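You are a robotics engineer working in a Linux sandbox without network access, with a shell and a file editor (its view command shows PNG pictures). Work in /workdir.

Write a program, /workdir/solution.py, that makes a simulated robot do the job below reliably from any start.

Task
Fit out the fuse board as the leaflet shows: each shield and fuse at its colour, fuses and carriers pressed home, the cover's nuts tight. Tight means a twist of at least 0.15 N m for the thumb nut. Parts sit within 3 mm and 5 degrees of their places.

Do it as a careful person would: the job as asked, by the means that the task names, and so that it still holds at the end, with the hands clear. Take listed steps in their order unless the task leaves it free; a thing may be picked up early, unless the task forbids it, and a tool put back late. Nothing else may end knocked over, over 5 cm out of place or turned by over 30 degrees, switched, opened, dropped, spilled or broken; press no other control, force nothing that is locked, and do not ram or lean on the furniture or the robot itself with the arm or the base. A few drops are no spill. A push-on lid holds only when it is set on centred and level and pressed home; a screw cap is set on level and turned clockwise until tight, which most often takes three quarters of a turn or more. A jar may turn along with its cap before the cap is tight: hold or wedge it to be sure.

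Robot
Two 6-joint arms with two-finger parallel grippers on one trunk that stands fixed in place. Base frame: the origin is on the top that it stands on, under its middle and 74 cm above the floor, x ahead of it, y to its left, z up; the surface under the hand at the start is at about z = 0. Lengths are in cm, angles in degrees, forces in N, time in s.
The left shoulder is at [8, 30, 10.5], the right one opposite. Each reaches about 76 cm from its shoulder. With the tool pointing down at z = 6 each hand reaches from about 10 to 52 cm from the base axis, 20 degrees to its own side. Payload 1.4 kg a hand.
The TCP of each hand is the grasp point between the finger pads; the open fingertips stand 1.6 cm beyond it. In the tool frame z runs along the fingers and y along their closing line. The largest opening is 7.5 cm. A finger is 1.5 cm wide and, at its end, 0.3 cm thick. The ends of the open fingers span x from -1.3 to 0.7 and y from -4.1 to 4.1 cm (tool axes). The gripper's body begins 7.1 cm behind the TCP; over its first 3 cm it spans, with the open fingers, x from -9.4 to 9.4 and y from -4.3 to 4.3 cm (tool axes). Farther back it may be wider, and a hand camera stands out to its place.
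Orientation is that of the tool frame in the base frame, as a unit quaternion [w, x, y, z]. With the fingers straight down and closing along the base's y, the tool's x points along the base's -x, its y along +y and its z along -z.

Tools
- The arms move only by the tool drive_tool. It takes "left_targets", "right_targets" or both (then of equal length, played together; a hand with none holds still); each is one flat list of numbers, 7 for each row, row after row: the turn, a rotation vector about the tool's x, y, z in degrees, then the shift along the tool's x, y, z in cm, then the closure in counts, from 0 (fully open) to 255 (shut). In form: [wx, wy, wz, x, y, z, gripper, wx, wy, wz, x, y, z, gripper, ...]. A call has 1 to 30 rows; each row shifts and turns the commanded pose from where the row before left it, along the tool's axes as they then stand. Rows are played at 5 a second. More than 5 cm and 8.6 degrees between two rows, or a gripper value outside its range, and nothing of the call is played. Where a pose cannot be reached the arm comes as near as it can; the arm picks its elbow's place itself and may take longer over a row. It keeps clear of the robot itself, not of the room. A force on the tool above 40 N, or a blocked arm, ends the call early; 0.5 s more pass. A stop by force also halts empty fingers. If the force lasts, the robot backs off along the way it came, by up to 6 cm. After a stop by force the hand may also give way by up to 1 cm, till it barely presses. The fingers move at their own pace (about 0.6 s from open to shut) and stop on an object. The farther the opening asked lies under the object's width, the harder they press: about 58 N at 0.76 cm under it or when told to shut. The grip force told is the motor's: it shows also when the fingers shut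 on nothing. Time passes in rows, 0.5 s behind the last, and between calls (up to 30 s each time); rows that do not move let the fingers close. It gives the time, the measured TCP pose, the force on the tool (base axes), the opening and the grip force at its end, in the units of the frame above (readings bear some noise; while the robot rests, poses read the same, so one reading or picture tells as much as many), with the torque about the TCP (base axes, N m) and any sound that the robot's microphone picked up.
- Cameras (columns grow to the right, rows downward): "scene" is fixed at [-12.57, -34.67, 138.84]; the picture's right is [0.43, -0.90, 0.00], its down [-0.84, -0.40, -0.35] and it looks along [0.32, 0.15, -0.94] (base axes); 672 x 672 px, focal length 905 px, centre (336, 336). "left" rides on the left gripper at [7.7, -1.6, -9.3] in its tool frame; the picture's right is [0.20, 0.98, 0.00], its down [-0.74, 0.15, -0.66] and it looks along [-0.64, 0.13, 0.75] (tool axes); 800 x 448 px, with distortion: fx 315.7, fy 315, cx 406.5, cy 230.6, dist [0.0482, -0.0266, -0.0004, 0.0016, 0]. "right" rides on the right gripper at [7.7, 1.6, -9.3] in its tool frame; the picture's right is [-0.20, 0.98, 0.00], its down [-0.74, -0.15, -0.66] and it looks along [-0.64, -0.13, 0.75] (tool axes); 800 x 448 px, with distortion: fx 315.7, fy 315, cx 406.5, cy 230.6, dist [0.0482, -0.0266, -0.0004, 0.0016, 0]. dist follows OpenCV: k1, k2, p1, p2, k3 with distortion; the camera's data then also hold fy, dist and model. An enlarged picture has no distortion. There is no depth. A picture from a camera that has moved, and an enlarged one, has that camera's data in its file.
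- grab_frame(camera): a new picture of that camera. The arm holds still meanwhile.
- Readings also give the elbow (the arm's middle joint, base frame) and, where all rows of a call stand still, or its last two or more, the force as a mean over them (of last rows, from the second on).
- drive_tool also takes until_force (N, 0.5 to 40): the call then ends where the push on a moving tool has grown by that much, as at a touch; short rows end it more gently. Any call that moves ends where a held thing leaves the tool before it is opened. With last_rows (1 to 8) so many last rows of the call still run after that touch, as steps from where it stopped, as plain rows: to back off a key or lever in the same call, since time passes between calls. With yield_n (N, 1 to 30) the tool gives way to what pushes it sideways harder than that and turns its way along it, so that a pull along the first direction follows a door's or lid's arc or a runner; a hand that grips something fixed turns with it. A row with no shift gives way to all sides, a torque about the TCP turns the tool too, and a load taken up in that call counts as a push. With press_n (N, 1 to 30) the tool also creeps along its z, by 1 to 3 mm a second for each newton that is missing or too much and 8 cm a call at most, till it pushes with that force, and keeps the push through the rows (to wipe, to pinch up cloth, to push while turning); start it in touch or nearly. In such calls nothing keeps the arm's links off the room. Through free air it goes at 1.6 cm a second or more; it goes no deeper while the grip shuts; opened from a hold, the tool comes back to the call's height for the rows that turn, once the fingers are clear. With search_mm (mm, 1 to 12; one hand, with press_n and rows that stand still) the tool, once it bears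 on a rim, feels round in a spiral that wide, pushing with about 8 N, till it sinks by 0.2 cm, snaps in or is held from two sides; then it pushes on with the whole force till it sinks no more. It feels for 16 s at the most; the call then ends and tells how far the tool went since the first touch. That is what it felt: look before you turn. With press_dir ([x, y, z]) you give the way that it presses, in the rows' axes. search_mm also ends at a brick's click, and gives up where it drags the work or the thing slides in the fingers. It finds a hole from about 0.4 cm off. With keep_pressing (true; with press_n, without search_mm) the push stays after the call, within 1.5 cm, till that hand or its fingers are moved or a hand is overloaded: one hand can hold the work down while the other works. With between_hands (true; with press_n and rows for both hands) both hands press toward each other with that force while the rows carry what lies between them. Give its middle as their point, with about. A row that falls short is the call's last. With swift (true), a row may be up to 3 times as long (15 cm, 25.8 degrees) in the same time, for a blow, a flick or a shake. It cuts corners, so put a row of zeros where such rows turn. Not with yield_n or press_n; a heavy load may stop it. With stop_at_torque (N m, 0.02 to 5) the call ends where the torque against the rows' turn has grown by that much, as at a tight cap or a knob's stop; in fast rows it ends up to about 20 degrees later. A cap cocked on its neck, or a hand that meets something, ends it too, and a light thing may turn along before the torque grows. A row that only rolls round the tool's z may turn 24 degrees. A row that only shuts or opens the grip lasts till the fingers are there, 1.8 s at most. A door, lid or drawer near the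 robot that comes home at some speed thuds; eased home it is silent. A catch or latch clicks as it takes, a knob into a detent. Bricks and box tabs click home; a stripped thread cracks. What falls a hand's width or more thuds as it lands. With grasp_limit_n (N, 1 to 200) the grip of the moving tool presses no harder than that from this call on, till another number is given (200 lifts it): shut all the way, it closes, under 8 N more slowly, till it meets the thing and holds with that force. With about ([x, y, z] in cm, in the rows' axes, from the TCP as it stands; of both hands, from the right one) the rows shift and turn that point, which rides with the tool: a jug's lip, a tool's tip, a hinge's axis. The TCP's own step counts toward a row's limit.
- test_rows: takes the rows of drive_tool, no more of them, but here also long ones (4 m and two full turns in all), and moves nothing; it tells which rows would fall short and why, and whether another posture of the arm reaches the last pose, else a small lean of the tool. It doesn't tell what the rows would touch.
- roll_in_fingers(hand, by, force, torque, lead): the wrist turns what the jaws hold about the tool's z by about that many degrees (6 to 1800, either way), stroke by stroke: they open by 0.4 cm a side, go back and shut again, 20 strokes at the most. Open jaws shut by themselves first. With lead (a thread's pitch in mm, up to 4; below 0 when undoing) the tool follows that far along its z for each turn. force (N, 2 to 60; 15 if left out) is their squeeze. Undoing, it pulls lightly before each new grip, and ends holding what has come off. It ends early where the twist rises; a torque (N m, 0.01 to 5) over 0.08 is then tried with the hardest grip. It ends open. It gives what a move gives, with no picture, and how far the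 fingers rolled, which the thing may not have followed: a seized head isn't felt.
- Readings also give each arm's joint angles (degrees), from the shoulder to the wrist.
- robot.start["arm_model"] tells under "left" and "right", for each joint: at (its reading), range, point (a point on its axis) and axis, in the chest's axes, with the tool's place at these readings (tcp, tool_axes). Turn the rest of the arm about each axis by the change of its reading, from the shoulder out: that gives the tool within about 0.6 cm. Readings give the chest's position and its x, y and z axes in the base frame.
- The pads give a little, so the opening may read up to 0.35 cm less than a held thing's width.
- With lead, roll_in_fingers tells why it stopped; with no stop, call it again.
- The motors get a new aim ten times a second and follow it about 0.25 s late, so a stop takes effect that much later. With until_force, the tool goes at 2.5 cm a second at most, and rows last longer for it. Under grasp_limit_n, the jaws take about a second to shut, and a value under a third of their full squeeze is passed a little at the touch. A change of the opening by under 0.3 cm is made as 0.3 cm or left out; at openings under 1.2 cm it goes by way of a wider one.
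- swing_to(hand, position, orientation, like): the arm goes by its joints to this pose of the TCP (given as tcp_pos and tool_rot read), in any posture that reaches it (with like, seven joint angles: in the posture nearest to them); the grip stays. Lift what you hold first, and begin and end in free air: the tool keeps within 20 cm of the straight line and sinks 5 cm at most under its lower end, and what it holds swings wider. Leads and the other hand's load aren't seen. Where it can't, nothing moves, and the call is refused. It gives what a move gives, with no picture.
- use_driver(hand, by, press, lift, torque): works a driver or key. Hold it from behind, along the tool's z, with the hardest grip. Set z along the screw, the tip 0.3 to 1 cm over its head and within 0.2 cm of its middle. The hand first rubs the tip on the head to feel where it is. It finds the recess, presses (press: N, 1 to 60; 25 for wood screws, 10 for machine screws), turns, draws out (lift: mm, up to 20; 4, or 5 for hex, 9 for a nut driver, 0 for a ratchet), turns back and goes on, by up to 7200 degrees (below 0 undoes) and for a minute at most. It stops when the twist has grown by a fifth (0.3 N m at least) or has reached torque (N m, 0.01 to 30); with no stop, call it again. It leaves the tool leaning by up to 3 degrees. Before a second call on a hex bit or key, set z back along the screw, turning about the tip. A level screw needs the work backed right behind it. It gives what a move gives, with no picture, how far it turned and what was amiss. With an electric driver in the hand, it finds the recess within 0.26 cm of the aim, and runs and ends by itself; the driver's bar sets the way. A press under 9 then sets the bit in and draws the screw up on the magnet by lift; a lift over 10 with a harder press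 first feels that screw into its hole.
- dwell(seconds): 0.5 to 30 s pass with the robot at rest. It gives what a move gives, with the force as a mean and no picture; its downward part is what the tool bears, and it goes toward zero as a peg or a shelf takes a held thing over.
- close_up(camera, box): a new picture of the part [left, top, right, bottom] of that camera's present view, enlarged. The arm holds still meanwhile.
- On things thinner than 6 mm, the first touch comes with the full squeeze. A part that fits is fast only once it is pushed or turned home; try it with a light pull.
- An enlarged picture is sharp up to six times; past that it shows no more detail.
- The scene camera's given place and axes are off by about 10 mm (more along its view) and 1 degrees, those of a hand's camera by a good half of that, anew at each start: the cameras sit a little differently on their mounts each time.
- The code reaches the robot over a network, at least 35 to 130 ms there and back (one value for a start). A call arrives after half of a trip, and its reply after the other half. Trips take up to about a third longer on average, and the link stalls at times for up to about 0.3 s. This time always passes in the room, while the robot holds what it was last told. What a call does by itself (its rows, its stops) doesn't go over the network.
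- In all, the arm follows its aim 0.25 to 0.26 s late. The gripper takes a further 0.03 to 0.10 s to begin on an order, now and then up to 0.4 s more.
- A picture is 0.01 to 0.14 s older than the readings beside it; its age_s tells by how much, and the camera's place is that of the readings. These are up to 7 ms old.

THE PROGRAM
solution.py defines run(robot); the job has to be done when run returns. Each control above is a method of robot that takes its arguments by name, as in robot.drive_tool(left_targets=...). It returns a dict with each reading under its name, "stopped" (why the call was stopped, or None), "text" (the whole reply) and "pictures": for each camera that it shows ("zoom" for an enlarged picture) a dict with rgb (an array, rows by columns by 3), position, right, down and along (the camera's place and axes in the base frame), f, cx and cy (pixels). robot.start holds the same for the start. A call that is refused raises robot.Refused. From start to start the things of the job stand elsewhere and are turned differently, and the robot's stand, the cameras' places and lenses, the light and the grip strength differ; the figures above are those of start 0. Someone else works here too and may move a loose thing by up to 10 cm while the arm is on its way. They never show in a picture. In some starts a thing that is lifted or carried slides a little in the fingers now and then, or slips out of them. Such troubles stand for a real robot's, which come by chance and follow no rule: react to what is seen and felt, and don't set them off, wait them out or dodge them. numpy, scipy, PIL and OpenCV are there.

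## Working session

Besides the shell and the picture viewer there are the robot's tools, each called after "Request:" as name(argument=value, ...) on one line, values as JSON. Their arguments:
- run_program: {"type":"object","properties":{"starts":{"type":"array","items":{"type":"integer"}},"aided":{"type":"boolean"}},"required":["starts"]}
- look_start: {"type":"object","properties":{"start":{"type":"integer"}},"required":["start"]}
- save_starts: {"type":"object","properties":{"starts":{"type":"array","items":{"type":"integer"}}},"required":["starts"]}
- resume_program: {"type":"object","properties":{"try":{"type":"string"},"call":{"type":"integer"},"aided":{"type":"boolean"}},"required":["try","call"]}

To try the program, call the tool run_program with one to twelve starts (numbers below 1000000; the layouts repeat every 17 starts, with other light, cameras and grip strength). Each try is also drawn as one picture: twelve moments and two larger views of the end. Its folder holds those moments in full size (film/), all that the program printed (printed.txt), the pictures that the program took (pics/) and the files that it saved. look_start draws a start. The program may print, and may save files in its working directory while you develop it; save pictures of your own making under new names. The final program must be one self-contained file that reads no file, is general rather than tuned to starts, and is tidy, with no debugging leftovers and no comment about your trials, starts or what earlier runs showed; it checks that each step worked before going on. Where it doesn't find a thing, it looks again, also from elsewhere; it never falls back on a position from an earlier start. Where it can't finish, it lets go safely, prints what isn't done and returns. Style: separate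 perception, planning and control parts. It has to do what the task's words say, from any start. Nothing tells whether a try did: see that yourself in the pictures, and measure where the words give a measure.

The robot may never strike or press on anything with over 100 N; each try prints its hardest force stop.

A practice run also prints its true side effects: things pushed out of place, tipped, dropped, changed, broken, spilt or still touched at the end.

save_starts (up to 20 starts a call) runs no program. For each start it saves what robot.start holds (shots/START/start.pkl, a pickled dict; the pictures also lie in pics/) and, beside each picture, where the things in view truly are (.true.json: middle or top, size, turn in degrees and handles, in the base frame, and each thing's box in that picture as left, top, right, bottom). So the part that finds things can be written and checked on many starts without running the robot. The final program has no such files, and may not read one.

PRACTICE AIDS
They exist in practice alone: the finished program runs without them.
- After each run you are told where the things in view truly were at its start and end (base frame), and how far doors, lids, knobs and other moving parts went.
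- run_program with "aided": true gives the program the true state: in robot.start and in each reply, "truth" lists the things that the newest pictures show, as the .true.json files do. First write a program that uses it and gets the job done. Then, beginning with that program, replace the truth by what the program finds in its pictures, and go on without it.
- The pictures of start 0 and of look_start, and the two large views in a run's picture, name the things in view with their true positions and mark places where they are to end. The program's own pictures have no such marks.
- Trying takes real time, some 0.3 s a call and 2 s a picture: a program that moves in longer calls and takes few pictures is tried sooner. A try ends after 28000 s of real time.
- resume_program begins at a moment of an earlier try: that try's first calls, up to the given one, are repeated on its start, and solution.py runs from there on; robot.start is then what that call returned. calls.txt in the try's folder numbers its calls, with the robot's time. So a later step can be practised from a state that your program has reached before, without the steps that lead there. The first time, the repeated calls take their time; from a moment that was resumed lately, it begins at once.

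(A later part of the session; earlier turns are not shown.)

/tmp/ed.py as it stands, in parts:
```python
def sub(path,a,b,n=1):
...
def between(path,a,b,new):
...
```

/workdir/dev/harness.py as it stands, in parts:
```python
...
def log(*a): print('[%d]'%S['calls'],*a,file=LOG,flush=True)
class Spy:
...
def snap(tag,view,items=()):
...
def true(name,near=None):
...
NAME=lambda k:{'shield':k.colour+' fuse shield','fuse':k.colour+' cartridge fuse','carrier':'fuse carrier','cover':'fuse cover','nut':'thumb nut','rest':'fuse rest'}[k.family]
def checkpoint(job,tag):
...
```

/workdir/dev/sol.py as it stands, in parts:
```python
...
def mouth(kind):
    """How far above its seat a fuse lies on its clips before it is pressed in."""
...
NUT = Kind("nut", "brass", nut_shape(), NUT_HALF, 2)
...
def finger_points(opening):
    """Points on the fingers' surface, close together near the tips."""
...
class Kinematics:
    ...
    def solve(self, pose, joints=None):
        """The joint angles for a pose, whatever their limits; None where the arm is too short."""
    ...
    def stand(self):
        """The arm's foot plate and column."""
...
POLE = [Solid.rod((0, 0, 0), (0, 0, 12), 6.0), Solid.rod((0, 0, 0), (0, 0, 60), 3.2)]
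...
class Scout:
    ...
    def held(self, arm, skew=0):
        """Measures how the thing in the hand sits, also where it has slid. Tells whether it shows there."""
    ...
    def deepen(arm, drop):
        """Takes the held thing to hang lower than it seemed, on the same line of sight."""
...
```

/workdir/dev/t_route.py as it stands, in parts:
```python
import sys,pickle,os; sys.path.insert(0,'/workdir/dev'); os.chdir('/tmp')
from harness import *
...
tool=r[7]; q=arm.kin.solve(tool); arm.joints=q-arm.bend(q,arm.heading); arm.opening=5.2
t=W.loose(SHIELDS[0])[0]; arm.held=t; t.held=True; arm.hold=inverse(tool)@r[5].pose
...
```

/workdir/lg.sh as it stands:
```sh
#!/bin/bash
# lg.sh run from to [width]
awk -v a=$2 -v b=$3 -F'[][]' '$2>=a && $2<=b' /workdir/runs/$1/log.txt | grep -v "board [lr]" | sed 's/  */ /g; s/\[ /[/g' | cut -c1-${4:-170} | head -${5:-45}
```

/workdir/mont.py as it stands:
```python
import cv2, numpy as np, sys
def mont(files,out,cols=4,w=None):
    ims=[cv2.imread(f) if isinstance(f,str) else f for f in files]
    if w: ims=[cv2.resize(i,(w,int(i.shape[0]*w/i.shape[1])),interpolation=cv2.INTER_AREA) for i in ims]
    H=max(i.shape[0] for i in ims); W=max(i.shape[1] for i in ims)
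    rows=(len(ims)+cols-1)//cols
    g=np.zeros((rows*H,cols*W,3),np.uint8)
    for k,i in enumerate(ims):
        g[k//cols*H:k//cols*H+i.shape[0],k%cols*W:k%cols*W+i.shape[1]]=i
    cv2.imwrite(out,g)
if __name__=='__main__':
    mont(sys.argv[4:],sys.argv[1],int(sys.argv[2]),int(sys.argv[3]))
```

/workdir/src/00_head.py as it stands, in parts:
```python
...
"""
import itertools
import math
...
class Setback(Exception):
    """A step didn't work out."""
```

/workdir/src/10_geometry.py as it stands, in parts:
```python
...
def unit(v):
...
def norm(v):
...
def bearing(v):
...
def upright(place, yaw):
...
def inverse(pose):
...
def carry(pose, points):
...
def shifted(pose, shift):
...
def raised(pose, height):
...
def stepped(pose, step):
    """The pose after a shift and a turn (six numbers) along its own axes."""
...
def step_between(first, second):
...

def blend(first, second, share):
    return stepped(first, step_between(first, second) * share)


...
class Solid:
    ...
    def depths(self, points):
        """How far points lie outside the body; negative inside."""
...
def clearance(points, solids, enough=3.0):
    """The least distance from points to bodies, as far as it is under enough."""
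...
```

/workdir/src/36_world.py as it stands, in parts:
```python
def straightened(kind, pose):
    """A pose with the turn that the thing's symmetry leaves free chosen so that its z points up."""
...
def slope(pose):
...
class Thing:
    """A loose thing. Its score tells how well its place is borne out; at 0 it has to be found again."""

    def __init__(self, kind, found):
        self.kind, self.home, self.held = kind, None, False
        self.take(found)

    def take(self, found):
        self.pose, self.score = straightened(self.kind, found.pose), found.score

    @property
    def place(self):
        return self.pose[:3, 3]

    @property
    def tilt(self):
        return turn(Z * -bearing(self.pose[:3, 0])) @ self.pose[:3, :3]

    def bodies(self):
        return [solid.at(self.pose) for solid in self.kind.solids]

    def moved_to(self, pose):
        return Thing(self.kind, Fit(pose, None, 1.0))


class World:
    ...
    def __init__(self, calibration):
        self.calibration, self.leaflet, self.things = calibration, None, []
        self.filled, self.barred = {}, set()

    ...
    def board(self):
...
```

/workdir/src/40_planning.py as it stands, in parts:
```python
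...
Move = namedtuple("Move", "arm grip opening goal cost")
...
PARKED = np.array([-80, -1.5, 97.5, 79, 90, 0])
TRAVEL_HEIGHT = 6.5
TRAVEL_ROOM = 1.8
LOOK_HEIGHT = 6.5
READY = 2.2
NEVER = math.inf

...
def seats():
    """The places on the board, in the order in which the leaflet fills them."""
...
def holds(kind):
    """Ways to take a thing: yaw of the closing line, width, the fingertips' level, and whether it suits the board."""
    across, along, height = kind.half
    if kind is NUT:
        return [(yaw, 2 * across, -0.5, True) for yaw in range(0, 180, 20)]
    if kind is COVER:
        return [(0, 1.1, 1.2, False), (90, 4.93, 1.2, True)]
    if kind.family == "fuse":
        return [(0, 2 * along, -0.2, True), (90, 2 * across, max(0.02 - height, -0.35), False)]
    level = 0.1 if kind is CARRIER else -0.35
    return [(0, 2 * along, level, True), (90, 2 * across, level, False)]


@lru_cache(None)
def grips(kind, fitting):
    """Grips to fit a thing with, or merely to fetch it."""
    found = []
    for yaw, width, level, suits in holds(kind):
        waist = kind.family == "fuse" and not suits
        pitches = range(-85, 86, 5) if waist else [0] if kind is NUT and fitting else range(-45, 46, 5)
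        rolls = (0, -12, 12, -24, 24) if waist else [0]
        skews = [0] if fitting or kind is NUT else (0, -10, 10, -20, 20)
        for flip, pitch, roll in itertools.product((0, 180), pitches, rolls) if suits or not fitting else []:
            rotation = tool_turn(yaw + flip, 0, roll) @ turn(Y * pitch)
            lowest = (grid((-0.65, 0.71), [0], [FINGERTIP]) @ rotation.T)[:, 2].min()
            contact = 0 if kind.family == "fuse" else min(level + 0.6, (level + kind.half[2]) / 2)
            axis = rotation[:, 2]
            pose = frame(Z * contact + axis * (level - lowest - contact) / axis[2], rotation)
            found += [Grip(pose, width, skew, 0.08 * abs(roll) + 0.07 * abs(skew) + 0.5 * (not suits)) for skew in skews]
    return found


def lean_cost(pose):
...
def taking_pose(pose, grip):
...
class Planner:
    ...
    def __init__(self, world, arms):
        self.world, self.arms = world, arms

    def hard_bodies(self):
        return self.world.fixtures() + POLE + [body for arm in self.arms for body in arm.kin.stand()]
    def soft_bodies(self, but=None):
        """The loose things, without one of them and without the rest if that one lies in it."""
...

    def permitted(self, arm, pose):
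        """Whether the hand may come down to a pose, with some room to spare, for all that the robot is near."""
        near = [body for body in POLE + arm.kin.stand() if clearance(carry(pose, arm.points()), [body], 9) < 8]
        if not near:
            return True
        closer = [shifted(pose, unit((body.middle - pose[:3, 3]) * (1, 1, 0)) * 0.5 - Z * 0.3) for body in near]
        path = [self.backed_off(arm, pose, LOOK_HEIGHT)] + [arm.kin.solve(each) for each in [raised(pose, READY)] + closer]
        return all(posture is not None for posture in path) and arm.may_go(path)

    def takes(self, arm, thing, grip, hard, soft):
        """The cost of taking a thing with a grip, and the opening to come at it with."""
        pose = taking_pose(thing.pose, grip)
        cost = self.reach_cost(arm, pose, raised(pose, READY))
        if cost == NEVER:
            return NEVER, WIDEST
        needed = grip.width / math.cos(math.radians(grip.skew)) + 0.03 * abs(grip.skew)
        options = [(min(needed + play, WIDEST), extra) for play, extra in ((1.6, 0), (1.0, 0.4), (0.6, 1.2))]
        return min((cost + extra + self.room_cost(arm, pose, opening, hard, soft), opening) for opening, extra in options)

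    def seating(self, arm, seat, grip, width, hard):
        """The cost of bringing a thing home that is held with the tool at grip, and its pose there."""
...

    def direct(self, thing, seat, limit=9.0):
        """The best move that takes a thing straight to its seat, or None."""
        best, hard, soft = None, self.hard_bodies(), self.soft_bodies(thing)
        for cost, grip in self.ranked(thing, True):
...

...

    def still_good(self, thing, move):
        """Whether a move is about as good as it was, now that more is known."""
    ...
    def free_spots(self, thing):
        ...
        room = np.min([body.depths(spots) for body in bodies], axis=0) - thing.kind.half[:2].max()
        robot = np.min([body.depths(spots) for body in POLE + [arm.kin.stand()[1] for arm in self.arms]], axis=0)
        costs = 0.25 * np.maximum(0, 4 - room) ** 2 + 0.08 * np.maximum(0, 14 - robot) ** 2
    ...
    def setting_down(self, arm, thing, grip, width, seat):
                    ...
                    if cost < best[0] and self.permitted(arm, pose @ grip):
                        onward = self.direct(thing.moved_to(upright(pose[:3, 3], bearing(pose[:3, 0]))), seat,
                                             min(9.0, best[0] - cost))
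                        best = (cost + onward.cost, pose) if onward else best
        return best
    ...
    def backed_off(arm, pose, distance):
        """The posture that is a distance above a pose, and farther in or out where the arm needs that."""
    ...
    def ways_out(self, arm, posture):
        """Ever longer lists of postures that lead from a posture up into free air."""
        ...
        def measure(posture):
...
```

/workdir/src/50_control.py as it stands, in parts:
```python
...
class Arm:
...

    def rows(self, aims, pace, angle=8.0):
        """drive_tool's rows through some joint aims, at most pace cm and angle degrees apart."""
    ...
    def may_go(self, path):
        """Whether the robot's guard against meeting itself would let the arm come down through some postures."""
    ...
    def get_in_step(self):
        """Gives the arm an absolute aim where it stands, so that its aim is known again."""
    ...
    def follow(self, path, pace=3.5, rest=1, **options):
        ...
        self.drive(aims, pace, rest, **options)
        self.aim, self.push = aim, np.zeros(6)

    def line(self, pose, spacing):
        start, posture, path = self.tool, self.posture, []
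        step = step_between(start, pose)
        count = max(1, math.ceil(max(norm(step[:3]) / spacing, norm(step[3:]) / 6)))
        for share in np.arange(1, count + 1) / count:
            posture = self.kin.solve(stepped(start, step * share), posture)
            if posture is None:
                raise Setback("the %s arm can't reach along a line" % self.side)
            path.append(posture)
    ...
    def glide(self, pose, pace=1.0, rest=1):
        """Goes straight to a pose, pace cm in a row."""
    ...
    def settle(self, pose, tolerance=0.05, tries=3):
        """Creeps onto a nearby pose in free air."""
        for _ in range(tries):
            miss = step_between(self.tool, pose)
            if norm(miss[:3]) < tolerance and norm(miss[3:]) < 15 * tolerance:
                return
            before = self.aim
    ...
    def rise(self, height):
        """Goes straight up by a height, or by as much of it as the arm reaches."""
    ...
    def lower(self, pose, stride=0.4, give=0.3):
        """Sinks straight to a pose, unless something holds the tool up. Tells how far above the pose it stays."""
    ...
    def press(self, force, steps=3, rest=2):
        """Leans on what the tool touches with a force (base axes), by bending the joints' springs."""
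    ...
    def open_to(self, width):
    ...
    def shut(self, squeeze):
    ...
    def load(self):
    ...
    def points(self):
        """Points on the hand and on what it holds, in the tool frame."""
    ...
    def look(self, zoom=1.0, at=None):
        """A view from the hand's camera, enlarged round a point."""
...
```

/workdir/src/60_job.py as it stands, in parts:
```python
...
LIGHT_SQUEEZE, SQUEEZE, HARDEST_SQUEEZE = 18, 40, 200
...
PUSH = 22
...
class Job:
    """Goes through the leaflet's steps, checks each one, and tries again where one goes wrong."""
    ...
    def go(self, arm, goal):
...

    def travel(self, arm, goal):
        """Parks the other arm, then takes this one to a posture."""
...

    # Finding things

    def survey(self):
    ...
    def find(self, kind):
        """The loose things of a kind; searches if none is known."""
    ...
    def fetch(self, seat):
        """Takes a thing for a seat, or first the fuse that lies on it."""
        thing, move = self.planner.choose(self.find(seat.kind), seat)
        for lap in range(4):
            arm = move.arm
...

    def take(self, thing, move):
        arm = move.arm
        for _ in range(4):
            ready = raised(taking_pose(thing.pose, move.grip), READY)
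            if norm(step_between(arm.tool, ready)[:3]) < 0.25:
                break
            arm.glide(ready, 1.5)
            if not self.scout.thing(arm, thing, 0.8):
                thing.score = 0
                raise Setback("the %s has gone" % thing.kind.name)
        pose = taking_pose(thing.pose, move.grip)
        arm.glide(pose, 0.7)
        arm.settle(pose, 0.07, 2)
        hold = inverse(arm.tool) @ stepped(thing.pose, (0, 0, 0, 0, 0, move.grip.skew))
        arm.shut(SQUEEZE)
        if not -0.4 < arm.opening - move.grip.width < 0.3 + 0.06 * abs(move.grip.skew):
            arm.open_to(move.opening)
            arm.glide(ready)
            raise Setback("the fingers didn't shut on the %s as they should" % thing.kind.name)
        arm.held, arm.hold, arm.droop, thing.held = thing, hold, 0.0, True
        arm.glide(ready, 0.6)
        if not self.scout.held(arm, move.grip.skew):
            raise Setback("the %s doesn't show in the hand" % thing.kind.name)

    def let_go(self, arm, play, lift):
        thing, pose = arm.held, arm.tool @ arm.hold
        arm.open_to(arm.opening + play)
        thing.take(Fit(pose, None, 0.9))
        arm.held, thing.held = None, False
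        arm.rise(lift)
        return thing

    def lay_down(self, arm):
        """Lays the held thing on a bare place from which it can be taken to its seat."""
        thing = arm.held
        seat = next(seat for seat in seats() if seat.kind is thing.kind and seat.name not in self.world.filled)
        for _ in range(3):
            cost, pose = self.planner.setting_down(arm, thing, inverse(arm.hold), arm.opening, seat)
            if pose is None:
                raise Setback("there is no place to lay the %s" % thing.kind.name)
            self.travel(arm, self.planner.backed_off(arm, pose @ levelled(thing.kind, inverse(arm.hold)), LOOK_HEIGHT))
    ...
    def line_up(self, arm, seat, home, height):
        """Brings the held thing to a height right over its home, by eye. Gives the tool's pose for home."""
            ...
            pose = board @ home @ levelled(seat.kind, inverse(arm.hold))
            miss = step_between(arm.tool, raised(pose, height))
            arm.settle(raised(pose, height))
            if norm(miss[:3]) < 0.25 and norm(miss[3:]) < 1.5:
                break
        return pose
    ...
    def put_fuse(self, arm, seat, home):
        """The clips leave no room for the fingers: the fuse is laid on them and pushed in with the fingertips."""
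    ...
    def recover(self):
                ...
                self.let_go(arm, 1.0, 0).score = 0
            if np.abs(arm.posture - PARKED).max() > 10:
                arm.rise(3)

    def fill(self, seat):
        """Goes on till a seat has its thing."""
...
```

```bash
cd /workdir; python3 - <<'E'
import sys; sys.path.insert(0,'/workdir/dev')
from ed import *
H='src/00_head.py'; W='src/36_world.py'; P='src/40_planning.py'; C='src/50_control.py'; J='src/60_job.py'; G='src/10_geometry.py'
between(W,'''        self.kind, self.home, self.held = kind, None, False''','''    @property
    def place(self):''','''        self.kind, self.home, self.held = kind, None, False
        self.pose, self.score = straightened(kind, found.pose), found.score

    def take(self, found):
        """Takes a new pose; of those that look the same, the one that is turned least from the last."""
        pose = straightened(self.kind, found.pose)
        yaw = bearing(self.pose[:3, 0] @ pose[:3, :3])
        yaw = yaw if self.kind is NUT else 180 * round(yaw / 180)
        self.pose, self.score = stepped(pose, (0, 0, 0, 0, 0, yaw)), found.score

''')
sub(W,'self.filled, self.barred = {}, set()','self.filled = {}')
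sub(H,'import itertools','import bisect\nimport itertools')
sub(G,'def blend(','''def close(first, second, distance, angle):
    step = step_between(first, second)
    return norm(step[:3]) < distance and norm(step[3:]) < angle


def blend(''')
sub(P,'''        self.world, self.arms = world, arms
''','''        self.world, self.arms = world, arms
        self.avoided = []
''')
between(P,'''    def permitted(self, arm, pose):''','''    def takes(self''','''    def robot_near(self, points, distance):
        return [body for body in POLE + [arm.kin.stand()[1] for arm in self.arms]
                if clearance(points, [body], distance + 1) < distance]

    def avoid(self, arm, pose, angle):
        """Rules out the tool's poses that are within an angle of one that didn't work."""
        self.avoided.append((arm, pose, angle))

    def permitted(self, arm, pose):
        """Whether the hand may come down to a pose, with some room to spare, for all that the robot is near."""
        if any(arm is other and close(pose, failed, 0.12 * angle, angle) for other, failed, angle in self.avoided):
            return False
        near = self.robot_near(carry(pose, arm.points()), 8)
        if not near:
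            return True
        if not all(other.parked for other in self.arms if other is not arm):
            return False
        closer = [shifted(pose, unit((body.middle - pose[:3, 3]) * (1, 1, 0)) * 0.5 - Z * 0.3) for body in near]
        path = [self.backed_off(arm, pose, LOOK_HEIGHT)] + [arm.kin.solve(each) for each in [raised(pose, READY)] + closer]
        if all(posture is not None for posture in path) and arm.may_go(path):
            return True
        self.avoid(arm, pose, 7)
        return False

''')
between(P,'''    def direct(self''','''    def still_good(''','''    def moves(self, thing, seat, limit):
        """Moves that take a thing straight to a seat or, without one, merely take it; the cheapest first."""
        hard, soft, waiting = self.hard_bodies(), self.soft_bodies(thing), []
        ranked = [(grip.cost + lean_cost(thing.pose @ grip.pose), grip) for grip in grips(thing.kind, bool(seat))]
        for least, grip in sorted((pair for pair in ranked if pair[0] < limit), key=lambda pair: pair[0]):
            while waiting and waiting[0].cost <= least:
                yield waiting.pop(0)
            for arm in (arm for arm in self.arms if norm(thing.place - arm.kin.foot) < 70):
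                cost, opening = self.takes(arm, thing, grip, hard, soft)
                wanted = seat and least + cost < limit
                onward, home = self.seating(arm, seat, grip.pose, grip.width, hard) if wanted else (0, None)
                if least + cost + onward < limit:
                    bisect.insort(waiting, Move(arm, grip, opening, home, least + cost + onward), key=lambda move: move.cost)
        yield from waiting

    def choose(self, things, seat):
        """The thing to take next, and how: straight to its seat if that can be done, else to lay it elsewhere."""
        for goal, limit in ([(seat, DIRECT_LIMIT)] if seat else []) + [(None, 30)]:
            best = None
            for thing in things:
                doubt = 12 * max(0, 0.8 - thing.score)
                for move in self.moves(thing, goal, limit - doubt):
                    if self.permitted(move.arm, taking_pose(thing.pose, move.grip)):
                        best, limit = (thing, move), move.cost + doubt
                        break
            if best:
                return best
        self.avoided.clear()
        raise Setback("no hand can take the %s" % things[0].kind.name)

''')
sub(P,'''                        onward = self.direct(thing.moved_to(upright(pose[:3, 3], bearing(pose[:3, 0]))), seat,
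                                             min(9.0, best[0] - cost))
''','''                        laid = thing.moved_to(upright(pose[:3, 3], bearing(pose[:3, 0])))
                        onward = next(self.moves(laid, seat, min(DIRECT_LIMIT, best[0] - cost)), None)
''')
sub(P,'NEVER = math.inf','DIRECT_LIMIT = 9.0\nNEVER = math.inf')
sub(P,'''        robot = np.min([body.depths(spots) for body in POLE + [arm.kin.stand()[1] for arm in self.arms]], axis=0)''','''        robot = np.min([body.depths(spots) for body in self.robot_near(spots, 99)], axis=0)''')
between(P,'''        @lru_cache(None)
        def passable''',None,'''        @lru_cache(None)
        def shortfall(first, second):
            worst = 0
            for posture in np.linspace(first, second, 2 + int(np.abs(np.subtract(first, second)).max() / 2.5)):
                place, height, room = measure(posture)
                away = [(norm(place - end), end_height, end_room) for end, end_height, end_room in ends]
                worst = max(worst, min([TRAVEL_HEIGHT] + [low - 0.3 + 0.45 * way for way, low, _ in away]) - height,
                            min([TRAVEL_ROOM] + [tight - 0.35 + 0.12 * way for way, _, tight in away]) - room)
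                if worst > 0.8:
                    break
            return worst

        paths = [out + back[::-1] for out in self.ways_out(arm, arm.posture) for back in self.ways_out(arm, goal)]
        for allowed in (0, 0.2, 0.4, 0.8):
            for path in sorted(paths, key=len):
                if all(shortfall(tuple(first), tuple(second)) <= allowed for first, second in zip(path, path[1:])):
                    return path[1:]
        raise Setback("no clear way for the %s arm" % arm.side)
''')
sub(C,'''    def rows(self''','''    @property
    def parked(self):
        return np.abs(self.posture - PARKED).max() < 10

    def rows(self''')
sub(C,'''        self.aim, self.push = aim, np.zeros(6)

''','''        self.aim, self.push = aim, np.zeros(6)
        if np.abs(aim - self.joints).max() > 6:
            self.aim, self.in_step = self.joints, False
            raise Setback("the %s arm didn't get where it was sent" % self.side)

''')
sub(C,'''            if posture is None:
                raise Setback("the %s arm can't''','''            if posture is None or np.abs(posture - np.clip(posture, *self.kin.limits.T)).max() > 3:
                raise Setback("the %s arm can't''')
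sub(C,'''            miss = step_between(self.tool, pose)
            if norm(miss[:3]) < tolerance and norm(miss[3:]) < 15 * tolerance:
''','''            if close(self.tool, pose, tolerance, 15 * tolerance):
''')
between(J,'''    def travel(self''','''    # Finding things''','''    def park(self, but=None):
        for arm in self.arms:
            if arm is not but and not arm.parked:
                self.go(arm, PARKED)
                arm.get_in_step()

    def travel(self, arm, goal):
        """Parks the other arm, then takes this one to a posture."""
        if goal is None:
            raise Setback("the %s arm doesn't reach that far" % arm.side)
        self.park(arm)
        self.go(arm, goal)

''')
sub(J,'''        thing, move = self.planner.choose(self.find(seat.kind), seat)
''','''        things = self.find(seat.kind)
        if self.planner.robot_near(np.array([thing.place for thing in things]), 16):
            self.park()
        thing, move = self.planner.choose(things, seat)
''')
between(J,'''    def take(self, thing, move):''','''    def let_go(''','''    def take(self, thing, move):
        arm, name = move.arm, thing.kind.name
        for _ in range(4):
            ready = raised(taking_pose(thing.pose, move.grip), READY)
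            if close(arm.tool, ready, 0.25, 3):
                break
            arm.glide(ready, 1.5)
            if not self.scout.thing(arm, thing, 0.8):
                thing.score = 0
                raise Setback("the %s has gone" % name)
        if self.reach_round(arm, thing, move.grip):
            hold = inverse(arm.tool) @ stepped(thing.pose, (0, 0, 0, 0, 0, move.grip.skew))
            arm.shut(SQUEEZE)
            if -0.4 < arm.opening - move.grip.width < 0.3 + 0.06 * abs(move.grip.skew):
                arm.held, arm.hold, arm.droop, thing.held = thing, hold, 0.0, True
                arm.glide(ready, 0.6)
                if not self.scout.held(arm, move.grip.skew):
                    raise Setback("the %s doesn't show in the hand" % name)
                return
            arm.open_to(move.opening)
        self.planner.avoid(arm, taking_pose(thing.pose, move.grip), 14)
        arm.glide(ready)
        raise Setback("the fingers didn't get hold of the %s" % name)

    @staticmethod
    def reach_round(arm, thing, grip):
        """Brings the open fingers down round a thing. Beside a fuse they feel for the table, to get their depth right."""
        pose, eye = taking_pose(thing.pose, grip), (arm.tool @ arm.mount)[:3, 3]
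        if thing.kind.family == "fuse" and thing.on_table:
            table = raised(pose, -carry(pose, finger_points(2.0))[:, 2].min())
            arm.glide(raised(table, 0.6), 0.7)
            early = arm.lower(raised(table, -0.9), 0.2, 0.22) - 0.9
            if early > 0.9:
                return False
            thing.pose = shifted(thing.pose, (eye - thing.place) * early / (eye - thing.place)[2])
            pose = taking_pose(thing.pose, grip)
        arm.glide(pose, 0.7)
        stays = arm.tool[2, 3] - pose[2, 3]
        if stays > 0.6:
            return False
        arm.settle(raised(pose, stays if stays > 0.25 else 0), 0.07, 2)
        return True

''')
sub(J,'''            miss = step_between(arm.tool, raised(pose, height))
            arm.settle(raised(pose, height))
            if norm(miss[:3]) < 0.25 and norm(miss[3:]) < 1.5:
''','''            lined_up = close(arm.tool, raised(pose, height), 0.25, 1.5)
            arm.settle(raised(pose, height))
            if lined_up:
''')
sub(J,'''            if np.abs(arm.posture - PARKED).max() > 10:
                arm.rise(3)''','''            if not arm.parked:
                arm.rise(3)''')
sub(W,'''    @property
    def tilt(self):''','''    @property
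    def on_table(self):
        return slope(self.pose) < self.kind.flat and self.place[2] < self.kind.height + 0.3

    @property
    def tilt(self):''')
sub(P,'return [(0, 2 * along, -0.2, True)','return [(0, 2 * along, -0.1, True)')
E
cat > dev/e_10.py <<'E'
from harness import *
def probe(job,arm,seat,home):
    rest=mouth(seat.kind); pose=job.line_up(arm,seat,home,seat.entry)
    early=arm.lower(raised(pose,rest-1.0),.15,.22)-1.0; log('early',round(early,2),'hold',inverse(arm.hold)[:3,3],'droop',arm.droop)
    job.scout.deepen(arm,np.clip(early,-.7,.5)); arm.glide(raised(arm.tool,.6))
    B=job.world.board[:3,:3]
    for dx,dy in [(0,0),(0,.1),(0,-.1),(0,.2),(0,-.2),(0,.3),(0,-.3),(.2,0),(-.2,0),(.35,0)]:
        pose=job.line_up(arm,seat,home,rest+.5); aim=shifted(pose,B@(dx,dy,0)); arm.settle(raised(aim,rest+.3),.04)
        z=lambda: arm.tool[2,3]-aim[2,3]-rest
        arm.lower(raised(aim,rest-.7),.15,.22); z0=z(); o0=B.T@(arm.tool-aim)[:3,3]
        arm.press(-Z*PUSH); z1=z(); o1=B.T@(arm.tool-aim)[:3,3]
        v=arm.look(3,(arm.tool@arm.hold)[:3,3]); snap('push %s %.2f %.2f'%(seat.kind.colour,dx,dy),v); t=true(NAME(seat.kind))
        arm.press(-Z*2); z2=z()
        log('##',seat.kind.colour,dx,dy,'z %.2f %.2f %.2f'%(z0,z1,z2),'at',o0[:2],o1[:2],t)
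        arm.glide(raised(aim,rest+.9),.3); 
        if z()<.4: log('stuck'); return
def run(robot):
    job=Job(Spy(robot)); job.survey(); checkpoint(job,'survey')
    def put(arm,seat,home):
        probe(job,arm,seat,home); Job.put_fuse(job,arm,seat,home)
    job.put_fuse=put
    for seat in (seats()[4],seats()[6]) if abs(job.world.board[1,3]+30)<5 else (seats()[5],seats()[7]):
        log('==',seat.name); job.fill(seat)
E
python3 build.py e_10; python3 lint.py; python3 dev/t_route.py 2>&1 | tail -3; python3 - <<'E'
import json,glob
for k in range(17):
    f=sorted(glob.glob(f'/workdir/shots/{k}/pics/*scene*.true.json'))[0]
    d=json.load(open(f))['things']
    print(k,[(t['name'][:1],*[round(c,1) for c in t['centre']]) for t in d if 'cartridge' in t['name']],[t['centre'][:2] for t in d if t['name']=='fuse rest'])
E
```

```text
goal [ 58.  27.  53.  67.  76. -31.] [ 29.6 -10.7  21.5] low 19.3 room 3.00
goal [ 58.  -8.  89.  78.  90. -31.] [22.1  8.6 22.2] low 19.6 room 3.00
[array([ 57.81,  45.54,  33.2 ,  73.99,  76.02, -30.77]), array([ 57.85,  47.24,  37.02,  74.48,  76.23, -30.83]), array([ 57.89,  48.38,  40.88,  69.46,  76.24, -30.79])]
0 [('w', 36.3, 10.3, 0.3), ('b', 23.4, 13.6, 0.5), ('r', 13.7, 6.6, 1.9), ('g', 15.9, -0.3, 2.1)] []
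1 [('w', 41.5, 3.0, 0.3), ('b', 13.8, -1.8, 0.5), ('r', 34.3, 15.0, 0.6), ('g', 17.9, 7.2, 0.8)] []
2 [('w', 34.0, 32.5, 0.3), ('b', 27.2, 18.0, 0.5), ('r', 18.0, 26.2, 0.6), ('g', 11.9, 21.0, 0.8)] [[22.9, 22.2]]
3 [('w', 42.5, -9.6, 0.3), ('b', 38.7, -13.5, 0.5), ('r', 19.8, -1.7, 1.9), ('g', 34.8, -9.3, 0.8)] []
4 [('w', 39.0, 8.6, 0.3), ('b', 20.9, 2.3, 0.5), ('r', 46.0, 24.5, 0.6), ('g', 31.8, 13.0, 0.8)] [[26.0, 15.0]]
5 [('w', 26.2, 1.7, 1.3), ('b', 37.4, -12.3, 0.5), ('r', 9.5, -10.0, 0.6), ('g', 26.0, -6.8, 2.1)] []
6 [('w', 14.0, -1.4, 0.3), ('b', 21.0, -4.9, 0.5), ('r', 31.1, 14.2, 0.6), ('g', 30.2, 9.7, 1.4)] [[26.0, 15.0]]
7 [('w', 6.7, -8.3, 0.3), ('b', 17.7, -12.8, 0.5), ('r', 20.0, 7.4, 0.6), ('g', 17.3, -8.3, 0.8)] []
8 [('w', 18.2, 32.3, 0.3), ('b', 16.4, 13.0, 1.1), ('r', 24.0, 28.3, 1.2), ('g', 32.3, 23.5, 0.8)] [[21.8, 19.7]]
9 [('w', 23.7, 45.4, 0.3), ('b', 20.1, 23.1, 0.5), ('r', 13.7, 45.5, 0.6), ('g', 31.4, 34.8, 0.8)] [[26.0, 35.0]]
10 [('w', 39.2, -9.7, 0.3), ('b', 36.3, -13.2, 0.5), ('r', 23.6, -3.8, 1.9), ('g', 32.2, -2.8, 0.8)] [[22.2, -9.0]]
11 [('w', 6.9, 48.8, 0.3), ('b', 18.3, 42.5, 0.5), ('r', 31.5, 61.8, 0.6), ('g', 20.2, 53.2, 0.8)] [[26.0, 55.0]]
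12 [('w', 45.1, 35.9, 0.3), ('b', 28.6, 17.8, 0.5), ('r', 39.9, 30.5, 0.6), ('g', 22.7, 22.4, 2.1)] [[22.8, 24.2]]
13 [('w', 41.7, -8.2, 0.3), ('b', 11.5, -7.9, 0.5), ('r', 21.2, 8.4, 0.6), ('g', 31.4, -8.0, 0.8)] []
14 [('w', 34.8, 48.6, 1.3), ('b', 21.9, 28.2, 0.5), ('r', 44.4, 40.0, 1.6), ('g', 22.6, 48.3, 1.5)] [[26.1, 49.1]]
15 [('w', 34.6, 57.0, 1.3), ('b', 37.9, 47.4, 0.5), ('r', 20.7, 64.8, 0.6), ('g', 25.3, 53.1, 0.8)] [[21.0, 53.9]]
16 [('w', 30.8, 0.4, 0.3), ('b', 17.0, -20.5, 0.5), ('r', 13.7, -0.2, 0.6), ('g', 32.1, -1.9, 0.8)] []
```

Request:
run_program(starts=[30,21], aided=true)

```text
start 30: the program ran to its end; ended at 728 s after 774 calls; force stops 0; side effects: none; picture: runs/037_start30/film.png
truly, at the start (base frame, cm): white fuse shield middle [34.3, -2.3, 0.5], turned 114.0 degrees; blue fuse shield middle [38.8, -13.6, 0.5], turned -92.0 degrees; red fuse shield middle [44.2, 5.6, 0.5], turned -83.0 degrees; green fuse shield middle [43.0, -3.3, 0.5], turned 97.0 degrees; fuse cover middle [34.9, -62.8, 2.6], turned -91.0 degrees; white cartridge fuse middle [41.7, -8.2, 0.3], turned 40.0 degrees; blue cartridge fuse middle [11.5, -7.9, 0.5], turned 126.0 degrees; red cartridge fuse middle [21.2, 8.4, 0.6], turned 73.0 degrees; green cartridge fuse middle [31.4, -8.0, 0.8], turned -23.0 degrees; fuse carrier middle [12.4, -43.4, 1.6], turned -162.0 degrees; fuse carrier middle [17.8, -54.8, 1.6], turned -13.0 degrees; fuse carrier middle [24.3, -58.7, 1.6], turned -12.0 degrees; fuse carrier middle [26.5, -73.0, 1.6], turned 113.0 degrees; thumb nut middle [33.1, 22.3, 0.7], turned 140.0 degrees; thumb nut middle [18.4, 13.0, 0.7], turned 28.0 degrees; fuse board leaflet middle [58.6, -38.3, 13.3], turned -107.0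 degrees
truly, at the end (base frame, cm): white fuse shield middle [34.3, -2.3, 0.5], turned 114.0 degrees; blue fuse shield middle [38.8, -13.6, 0.5], turned -92.0 degrees; red fuse shield middle [44.2, 5.6, 0.5], turned -83.0 degrees; green fuse shield middle [43.0, -3.3, 0.5], turned 97.0 degrees; fuse cover middle [34.9, -62.8, 2.6], turned -91.0 degrees; white cartridge fuse middle [32.6, -24.9, 6.7], turned 91.0 degrees; blue cartridge fuse middle [11.5, -7.9, 0.5], turned 126.0 degrees; red cartridge fuse middle [32.5, -31.7, 6.8], turned -90.0 degrees; green cartridge fuse middle [31.4, -8.0, 0.8], turned -23.0 degrees; fuse carrier middle [12.4, -43.4, 1.6], turned -162.0 degrees; fuse carrier middle [17.8, -54.8, 1.6], turned -13.0 degrees; fuse carrier middle [24.3, -58.7, 1.6], turned -12.0 degrees; fuse carrier middle [26.5, -73.0, 1.6], turned 113.0 degrees; thumb nut middle [33.1, 22.3, 0.7], turned 140.0 degrees; thumb nut middle [18.4, 13.0, 0.7], turned 28.0 degrees; fuse board leaflet middle [58.6, -38.3, 13.3], turned -107.0 degrees

start 21: the program ran to its end; ended at 544 s after 606 calls; force stops 1, the hardest at 40 N; side effects: none; picture: runs/037_start21/film.png
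truly, at the start (base frame, cm): white fuse shield middle [37.0, 20.0, 0.5], turned -86.0 degrees; blue fuse shield middle [46.9, 3.4, 0.5], turned 11.0 degrees; red fuse shield middle [28.9, 30.9, 0.5], turned 111.0 degrees; green fuse shield middle [45.8, 18.0, 0.5], turned 103.0 degrees; fuse cover middle [47.8, -39.5, 2.6], turned -6.0 degrees; white cartridge fuse middle [39.0, 8.6, 0.3], turned -123.0 degrees; blue cartridge fuse middle [20.9, 2.3, 0.5], turned 51.0 degrees; red cartridge fuse middle [46.0, 24.5, 0.6], turned 113.0 degrees; green cartridge fuse middle [31.8, 13.0, 0.8], turned 140.0 degrees; fuse carrier middle [38.8, -31.3, 1.6], turned -80.0 degrees; fuse carrier middle [16.1, -31.2, 1.6], turned -117.0 degrees; fuse carrier middle [28.1, -36.3, 1.6], turned 92.0 degrees; fuse carrier middle [36.2, -51.1, 1.6], turned -69.0 degrees; thumb nut middle [36.0, 37.7, 0.7], turned -173.0 degrees; thumb nut middle [14.9, 28.1, 0.7], turned 17.0 degrees; fuse rest middle [26.0, 15.0, 1.2], turned -90.0 degrees
truly, at the end (base frame, cm): white fuse shield middle [37.0, 20.0, 0.5], turned -86.0 degrees; blue fuse shield middle [46.9, 3.4, 0.5], turned 11.0 degrees; red fuse shield middle [28.9, 30.9, 0.5], turned 111.0 degrees; green fuse shield middle [45.8, 18.0, 0.5], turned 103.0 degrees; fuse cover middle [47.8, -39.5, 2.6], turned -6.0 degrees; white cartridge fuse middle [39.0, 8.6, 0.3], turned -123.0 degrees; blue cartridge fuse middle [32.5, -8.3, 6.7], turned 90.0 degrees; red cartridge fuse middle [46.0, 24.5, 0.6], turned 113.0 degrees; green cartridge fuse middle [32.5, -15.1, 7.0], turned -90.0 degrees; fuse carrier middle [38.8, -31.3, 1.6], turned -80.0 degrees; fuse carrier middle [16.1, -31.2, 1.6], turned -117.0 degrees; fuse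 carrier middle [36.2, -51.1, 1.6], turned -69.0 degrees; thumb nut middle [36.0, 37.7, 0.7], turned -173.0 degrees; thumb nut middle [14.9, 28.1, 0.7], turned 17.0 degrees; fuse board leaflet middle [62.8, -2.1, 13.3], turned -98.0 degrees; fuse rest middle [26.0, 15.0, 1.2], turned -90.0 degrees
```

```bash
cd /workdir; for r in 037_start30 037_start21; do grep -E "##|early|!!|>>|==|  \.\.|stuck" runs/$r/log.txt | sed 's/  */ /g; s/\[ /[/g' | cut -c1-150; done
```

```text
[56] == white fuse
[62] !! Trying again: the white fuse has gone
[95] !! Trying again: the fingers didn't get hold of the white fuse
[114] !! Trying again: the fingers didn't get hold of the white fuse
[197] early 0.02 hold [0.19 0.03 1.61] droop -0.4581908738108531
[218] ## white 0 0 z 0.01 -0.45 -0.26 at [0.07 0.06] [-0.04 -0. ] [([32.5, -24.9, 6.6], 90.0, 170, [6.2, 7.0])]
[241] ## white 0 0.1 z 0.03 -0.51 -0.22 at [0.11 0.07] [-0.06 -0.08] [([32.7, -24.9, 6.8], 89.0, 168, [6.3, 7.3])]
[265] ## white 0 -0.1 z -0.12 -0.55 -0.23 at [0.03 -0.03] [-0.1 -0.27] [([32.4, -24.9, 6.8], 86.0, 168, [6.3, 7.3])]
[289] ## white 0 0.2 z -0.02 -0.45 -0.17 at [0. 0.07] [-0.13 -0.02] [([32.8, -24.9, 6.8], 87.0, 168, [6.3, 7.3])]
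[308] ## white 0 -0.2 z 0.08 -0.43 -0.18 at [-0.04 -0.06] [-0.11 -0.24] [([32.3, -24.9, 6.9], 85.0, 169, [6.6, 7.3])]
[332] ## white 0 0.3 z -0.17 -0.49 -0.18 at [-0.09 -0.05] [-0.2 -0.26] [([32.7, -24.9, 6.9], 89.0, 170, [6.6, 7.3])]
[354] ## white 0 -0.3 z -0.16 -0.51 -0.16 at [-0.07 0.01] [-0.18 -0.2 ] [([32.2, -24.9, 6.9], 89.0, 170, [6.6, 7.3])]
[375] ## white 0.2 0 z -0.08 -0.50 -0.13 at [0.01 -0.02] [-0.06 -0.25] [([32.5, -25.2, 7.0], 89.0, 170, [6.6, 7.4])]
[399] ## white -0.2 0 z -0.11 -0.45 -0.20 at [0.07 0.02] [-0.05 -0.13] [([32.5, -24.9, 6.9], 89.0, 171, [6.5, 7.3])]
[422] ## white 0.35 0 z -0.04 -0.30 -0.08 at [-0.01 0.13] [-0.16 -0.04] [([32.6, -25.3, 7.1], 89.0, 170, [6.7, 7.4])]
[456] >> seated white fuse [0. 0.04 0.5 -0.17 0. 0. ] [([32.5, -24.9, 7.0], 90.0, 168, [6.6, 7.3])]
[473] >> seated white fuse [0. 0.04 0.25 3.3 -0. -0. ] [([32.6, -24.9, 6.7], 91.0, 152, [6.3, 7.2])]
[473] == red fuse
[517] early -0.02 hold [-0.01 -0.01 1.5 ] droop -0.27257686792660074
[533] ## red 0 0 z -0.01 -0.43 -0.28 at [-0.07 -0.03] [0.02 -0.1 ] [([32.5, -31.7, 7.1], -90.0, 1, [6.5, 7.8])]
[555] ## red 0 0.1 z 0.15 -0.25 0.09 at [-0.01 0.09] [-0.02 -0.03] [([32.7, -31.7, 7.5], -90.0, 1, [6.9, 8.2])]
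[579] ## red 0 -0.1 z -0.00 -0.39 -0.25 at [-0.02 0.15] [0.06 0.03] [([32.5, -31.7, 7.2], -90.0, 1, [6.5, 7.8])]
[600] ## red 0 0.2 z 0.14 -0.14 0.11 at [-0.05 0.06] [0.03 -0.13] [([32.8, -31.7, 7.6], -89.0, 1, [6.9, 8.2])]
[620] ## red 0 -0.2 z 0.15 -0.03 0.13 at [-0.03 -0.01] [0.03 -0.11] [([32.3, -31.7, 7.6], -91.0, 1, [6.9, 8.2])]
[638] ## red 0 0.3 z 0.15 -0.09 0.13 at [-0.02 0.09] [0.09 -0.06] [([32.9, -31.8, 7.6], -90.0, 1, [6.9, 8.2])]
[657] ## red 0 -0.3 z 0.13 -0.14 0.10 at [0.04 -0.03] [0.11 -0.16] [([32.2, -31.8, 7.6], -90.0, 1, [6.9, 8.2])]
[676] ## red 0.2 0 z 0.00 -0.44 -0.28 at [-0.17 0.03] [-0.11 -0.05] [([32.5, -31.7, 7.2], -90.0, 0, [6.5, 7.8])]
[700] ## red -0.2 0 z 0.01 -0.44 -0.24 at [0.14 0.05] [0.2 -0.03] [([32.5, -31.7, 7.2], -90.0, 1, [6.5, 7.8])]
[723] ## red 0.35 0 z -0.05 -0.44 -0.29 at [-0.29 0.07] [-0.25 -0.01] [([32.5, -31.7, 7.2], -90.0, 1, [6.5, 7.8])]
[758] >> seated red fuse [-0. 0.02 0.7 -0.46 -0. -0. ] [([32.5, -31.7, 7.4], -90.0, 2, [6.8, 8.1])]
[774] >> seated red fuse [-0. 0.01 0.05 0.35 0. 0. ] [([32.5, -31.7, 6.8], -90.0, 1, [6.2, 7.4])]
[56] == blue fuse
[102] early -0.33 hold [-0.34 0.06 1.88] droop 0.0010595357597562582
[127] ## blue 0 0 z -0.09 -0.62 -0.31 at [-0. -0.05] [-0.12 -0.19] [([32.5, -8.3, 6.9], 90.0, 10, [6.3, 7.5])]
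[149] ## blue 0 0.1 z -0.12 -0.63 -0.35 at [0.03 -0.05] [-0.12 -0.22] [([32.5, -8.3, 6.9], 90.0, 10, [6.3, 7.5])]
[179] ## blue 0 -0.1 z -0.06 -0.66 -0.38 at [0.06 -0.01] [-0.1 -0.13] [([32.5, -8.3, 6.9], 90.0, 10, [6.4, 7.5])]
[199] ## blue 0 0.2 z -0.24 -0.78 -0.40 at [0.02 -0.13] [-0.04 -0.43] [([32.5, -8.3, 6.9], 90.0, 9, [6.3, 7.5])]
[200] stuck
[249] >> seated blue fuse [-0. -0.04 0.58 -0.51 -0. 0. ] [([32.4, -8.3, 7.2], 90.0, 10, [6.7, 7.8])]
[266] >> seated blue fuse [0. -0.03 0.01 -0.19 0. 0. ] [([32.5, -8.3, 6.7], 90.0, 0, [6.2, 7.2])]
[266] == green fuse
[309] early -0.02 hold [-0.29 -0.03 1.66] droop -0.0442876900320055
[333] .. drive_tool sound: None stopped: stopped in row 3 (right hand): the force on the tool passed its limit at 40 N (the readings are from after th
[333] !! Trying again: the right arm stopped: stopped in row 3 (right hand): the force on the tool passed its limit at 40 N (the readings are from aft
[360] early -0.32 hold [-0.3 -0.03 1.64] droop -0.060280304864791745
[377] ## green 0 0 z -0.08 -0.67 -0.42 at [0.13 -0.01] [-0.05 -0.14] [([32.5, -15.1, 7.3], -90.0, 14, [6.3, 8.3])]
[394] ## green 0 0.1 z -0.06 -0.68 -0.42 at [0.1 -0.09] [-0.01 -0.21] [([32.5, -15.1, 7.3], -90.0, 14, [6.3, 8.3])]
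[410] ## green 0 -0.1 z 0.07 -0.67 -0.41 at [0.11 -0. ] [-0.07 -0.12] [([32.4, -15.1, 7.3], -90.0, 14, [6.3, 8.3])]
[431] ## green 0 0.2 z 0.26 -0.10 0.20 at [-0.03 -0.08] [-0.22 -0.21] [([32.7, -14.9, 7.9], -90.0, 14, [6.9, 8.9])]
[455] ## green 0 -0.2 z -0.11 -0.73 -0.43 at [0.04 0.09] [-0.03 -0.07] [([32.4, -15.1, 7.3], -90.0, 14, [6.3, 8.3])]
[476] ## green 0 0.3 z 0.27 -0.10 0.22 at [0.04 -0.04] [-0.07 -0.19] [([32.7, -15.0, 7.9], -90.0, 14, [6.9, 8.9])]
[497] ## green 0 -0.3 z 0.33 -0.05 0.22 at [0.03 0. ] [-0.12 -0.12] [([32.2, -15.0, 7.9], -91.0, 14, [6.9, 8.9])]
[516] ## green 0.2 0 z -0.20 -0.80 -0.47 at [-0.1 -0.01] [-0.2 -0.25] [([32.5, -15.1, 7.3], -90.0, 14, [6.3, 8.3])]
[540] ## green -0.2 0 z 0.01 -0.68 -0.41 at [-0.03 -0.01] [0.12 -0.15] [([32.5, -15.1, 7.3], -90.0, 14, [6.3, 8.3])]
[555] ## green 0.35 0 z -0.05 -0.69 -0.41 at [-0.21 -0.02] [-0.39 -0.16] [([32.5, -15.1, 7.4], -90.0, 15, [6.3, 8.4])]
[591] >> seated green fuse [-0. 0.02 0.72 -0.1 -0. 0. ] [([32.5, -15.1, 7.7], -90.0, 16, [6.7, 8.7])]
[606] >> seated green fuse [-0. -0.03 0. -2.92 -0. 0. ] [([32.5, -15.1, 7.0], -90.0, 27, [5.9, 8.1])]
```

```bash
cd /workdir; ./lg.sh 037_start30 56 190 150 60 | grep -v "observe 0\.[0-9]s $"; ./lg.sh 037_start21 280 345 150 30; D=runs/037_start30/dbg; python3 mont.py v/a.png 3 530 $D/0060* $D/0062* $(ls $D/*push* | head -7)
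```

```text
[56] observe 6.9s rest [16.5, -6.7, 1.2] 0.97; cover [35.0, -62.2, 2.6] 0.93; carrier [63.4, 49.9, 1.6] 0.72; white shield [33.7, -1.7, 0.5] 0.96; blu
[56] observe 5.1s carrier [12.3, -43.1, 1.6] 0.97; carrier [26.8, -72.5, 1.6] 0.96; carrier [24.4, -58.3, 1.6] 0.96
[56] checkpoint survey
[56] == white fuse
[56] choose white fuse [41.17 -7.48 0.32] right cost 0.1 open 3.9 skew 0 lean 5 direct
[60] thing r 0.95 [41.7 -7.58 0.16] slope 0.0 yaw 41.9 
[62] !! Trying again: the white fuse has gone
[66] observe 1.1s 
[67] observe 1.0s 
[79] observe 6.9s white fuse [54.7, -3.7, 0.3] 0.88
[79] choose white fuse [54.71 -3.71 0.32] right cost 1.0 open 3.9 skew 0 lean 25 direct
[84] thing r 0.91 [55.21 -3.78 0.2 ] slope 2.8 yaw 41.9 
[86] thing r 0.94 [55.15 -3.69 0.3 ] slope 1.9 yaw 42.4 
[89] lower 1.21 z 2.08 F [2.2 0.7 4.7]
[95] !! Trying again: the fingers didn't get hold of the white fuse
[96] choose white fuse [54.77 -3.96 0.63] right cost 2.2 open 3.9 skew 0 lean 40 direct
[100] thing r 0.80 [54.87 -3.89 0.39] slope 1.5 yaw 41.8 
[102] thing r 0.94 [55.12 -3.65 0.33] slope 0.0 yaw 41.5 
[108] lower 1.02 z 1.81 F [-2.2 -0.7 -0.5]
[114] !! Trying again: the fingers didn't get hold of the white fuse
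[115] choose white fuse [54.91 -3.79 0.43] right cost 1.8 open 2.2 skew 0 lean 12 relay
[120] thing r 0.90 [55.04 -3.86 0.88] slope 5.4 yaw 38.4 
[122] thing r 0.91 [55.13 -3.94 0.95] slope 5.2 yaw 38.9 
[124] thing r 0.92 [55.12 -3.96 0.99] slope 4.9 yaw 39.0 
[126] thing r 0.93 [55.09 -3.9 0.93] slope 4.9 yaw 39.1 
[128] thing r 0.90 [55.11 -3.84 1. ] slope 5.2 yaw 39.1 
[134] held r 0.83 [54.91 -3.48 1.93] slope 3.3 yaw 39.6 grip [-0.23 0.06 1.3 6.47 -12.07 -90.45] w 0.50
[139] observe 0.1s carrier [18.0, -54.0, 1.6] 0.91
[140] held r 0.80 [13.92 -56.42 6.72] slope 12.4 yaw 100.7 grip [-0.22 0.07 1.3 7.07 -11.49 -89.82] w 0.50
[144] lower 1.14 z 2.04 F [-0.8 -0.3 6.4]
[147] choose white fuse [14.02 -56.44 0.72] right cost 3.6 open 2.9 skew 0 lean 5 direct
[151] thing r 0.93 [13.54 -56.27 0.09] slope 1.8 yaw 101.1 
[153] thing r 0.92 [13.59 -56.43 0.25] slope 0.0 yaw 101.7 
[155] thing r 0.91 [13.6 -56.27 0.28] slope 1.9 yaw 102.7 
[159] lower 1.17 z 1.95 F [-0.4 -0.6 6.3]
[165] held r 0.82 [13.66 -56.34 2.63] slope 0.7 yaw 101.3 grip [0.18 0. 1.61 -7.43 0.04 -179.45] w 2.18
[173] held r 0.81 [32.14 -24.05 8.47] slope 4.8 yaw -89.3 grip [0.18 -0.01 1.61 -7.44 0.05 -179.57] w 2.18
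[179] held r 0.90 [32.31 -23.88 7.58] slope 4.8 yaw -87.4 grip [0.19 0.03 1.61 -7.36 -0.07 -177.68] w 2.18
[185] held r 0.90 [32.43 -23.82 7.52] slope 4.5 yaw -89.7 grip [0.19 0.03 1.61 -7.37 -0.05 -178.05] w 2.18
[281] lower 0.88 z 1.71 F [1.6 0.8 2.5]
[286] held r 0.95 [30.02 13.16 2.72] slope 0.2 yaw 139.3 grip [-0.3 -0.03 1.66 -23.29 -0.05 178.24] w 3.40
[294] held r 0.94 [30.81 -15.04 9.32] slope 14.8 yaw -90.2 grip [-0.29 -0.03 1.66 -23.27 -0.02 178.09] w 3.40
[300] held r 0.95 [30.92 -14.99 8.74] slope 14.7 yaw -90.1 grip [-0.29 -0.03 1.66 -23.26 -0.01 178.04] w 3.40
[309] lower 0.98 z 9.44 F [0.3 1.2 3.4]
[309] early -0.02 hold [-0.29 -0.03 1.66] droop -0.0442876900320055
[313] held r 0.95 [30.72 -15.08 8.5 ] slope 14.6 yaw -90.0 grip [-0.3 -0.03 1.64 -23.28 -0.04 178.2 ] w 3.40
[319] held r 0.95 [30.89 -15.12 8.14] slope 14.5 yaw -90.0 grip [-0.3 -0.03 1.64 -23.28 -0.03 178.17] w 3.40
[332] lower 0.26 z 9.06 F [0.9 -0.1 4.9]
[333] .. drive_tool sound: None stopped: stopped in row 3 (right hand): the force on the tool passed its limit at 40 N (the readings are from after th
[333] !! Trying again: the right arm stopped: stopped in row 3 (right hand): the force on the tool passed its limit at 40 N (the readings are from aft
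[335] held r 0.95 [30.92 -14.92 7.06] slope 15.0 yaw -90.1 grip [-0.3 -0.03 1.64 -23.26 -0.01 178.06] w 3.40
[340] held r 0.94 [30.97 -14.96 9.33] slope 15.1 yaw -89.9 grip [-0.29 -0.03 1.64 -23.25 0.01 177.97] w 3.40[ WARN:0@0.007] global loadsave.cpp:275 findDecoder imread_('runs/037_start30/dbg/0062*'): can't open/read file: check file path/integrity
Traceback (most recent call last):
  File "/workdir/mont.py", line 12, in <module>
    mont(sys.argv[4:],sys.argv[1],int(sys.argv[2]),int(sys.argv[3]))
    ~~~~^^^^^^^^^^^^^^^^^^^^^^^^^^^^^^^^^^^^^^^^^^^^^^^^^^^^^^^^^^^^
  File "/workdir/mont.py", line 4, in mont
    if w: ims=[cv2.resize(i,(w,int(i.shape[0]*w/i.shape[1])),interpolation=cv2.INTER_AREA) for i in ims]
                                   ^^^^^^^
AttributeError: 'NoneType' object has no attribute 'shape'
```

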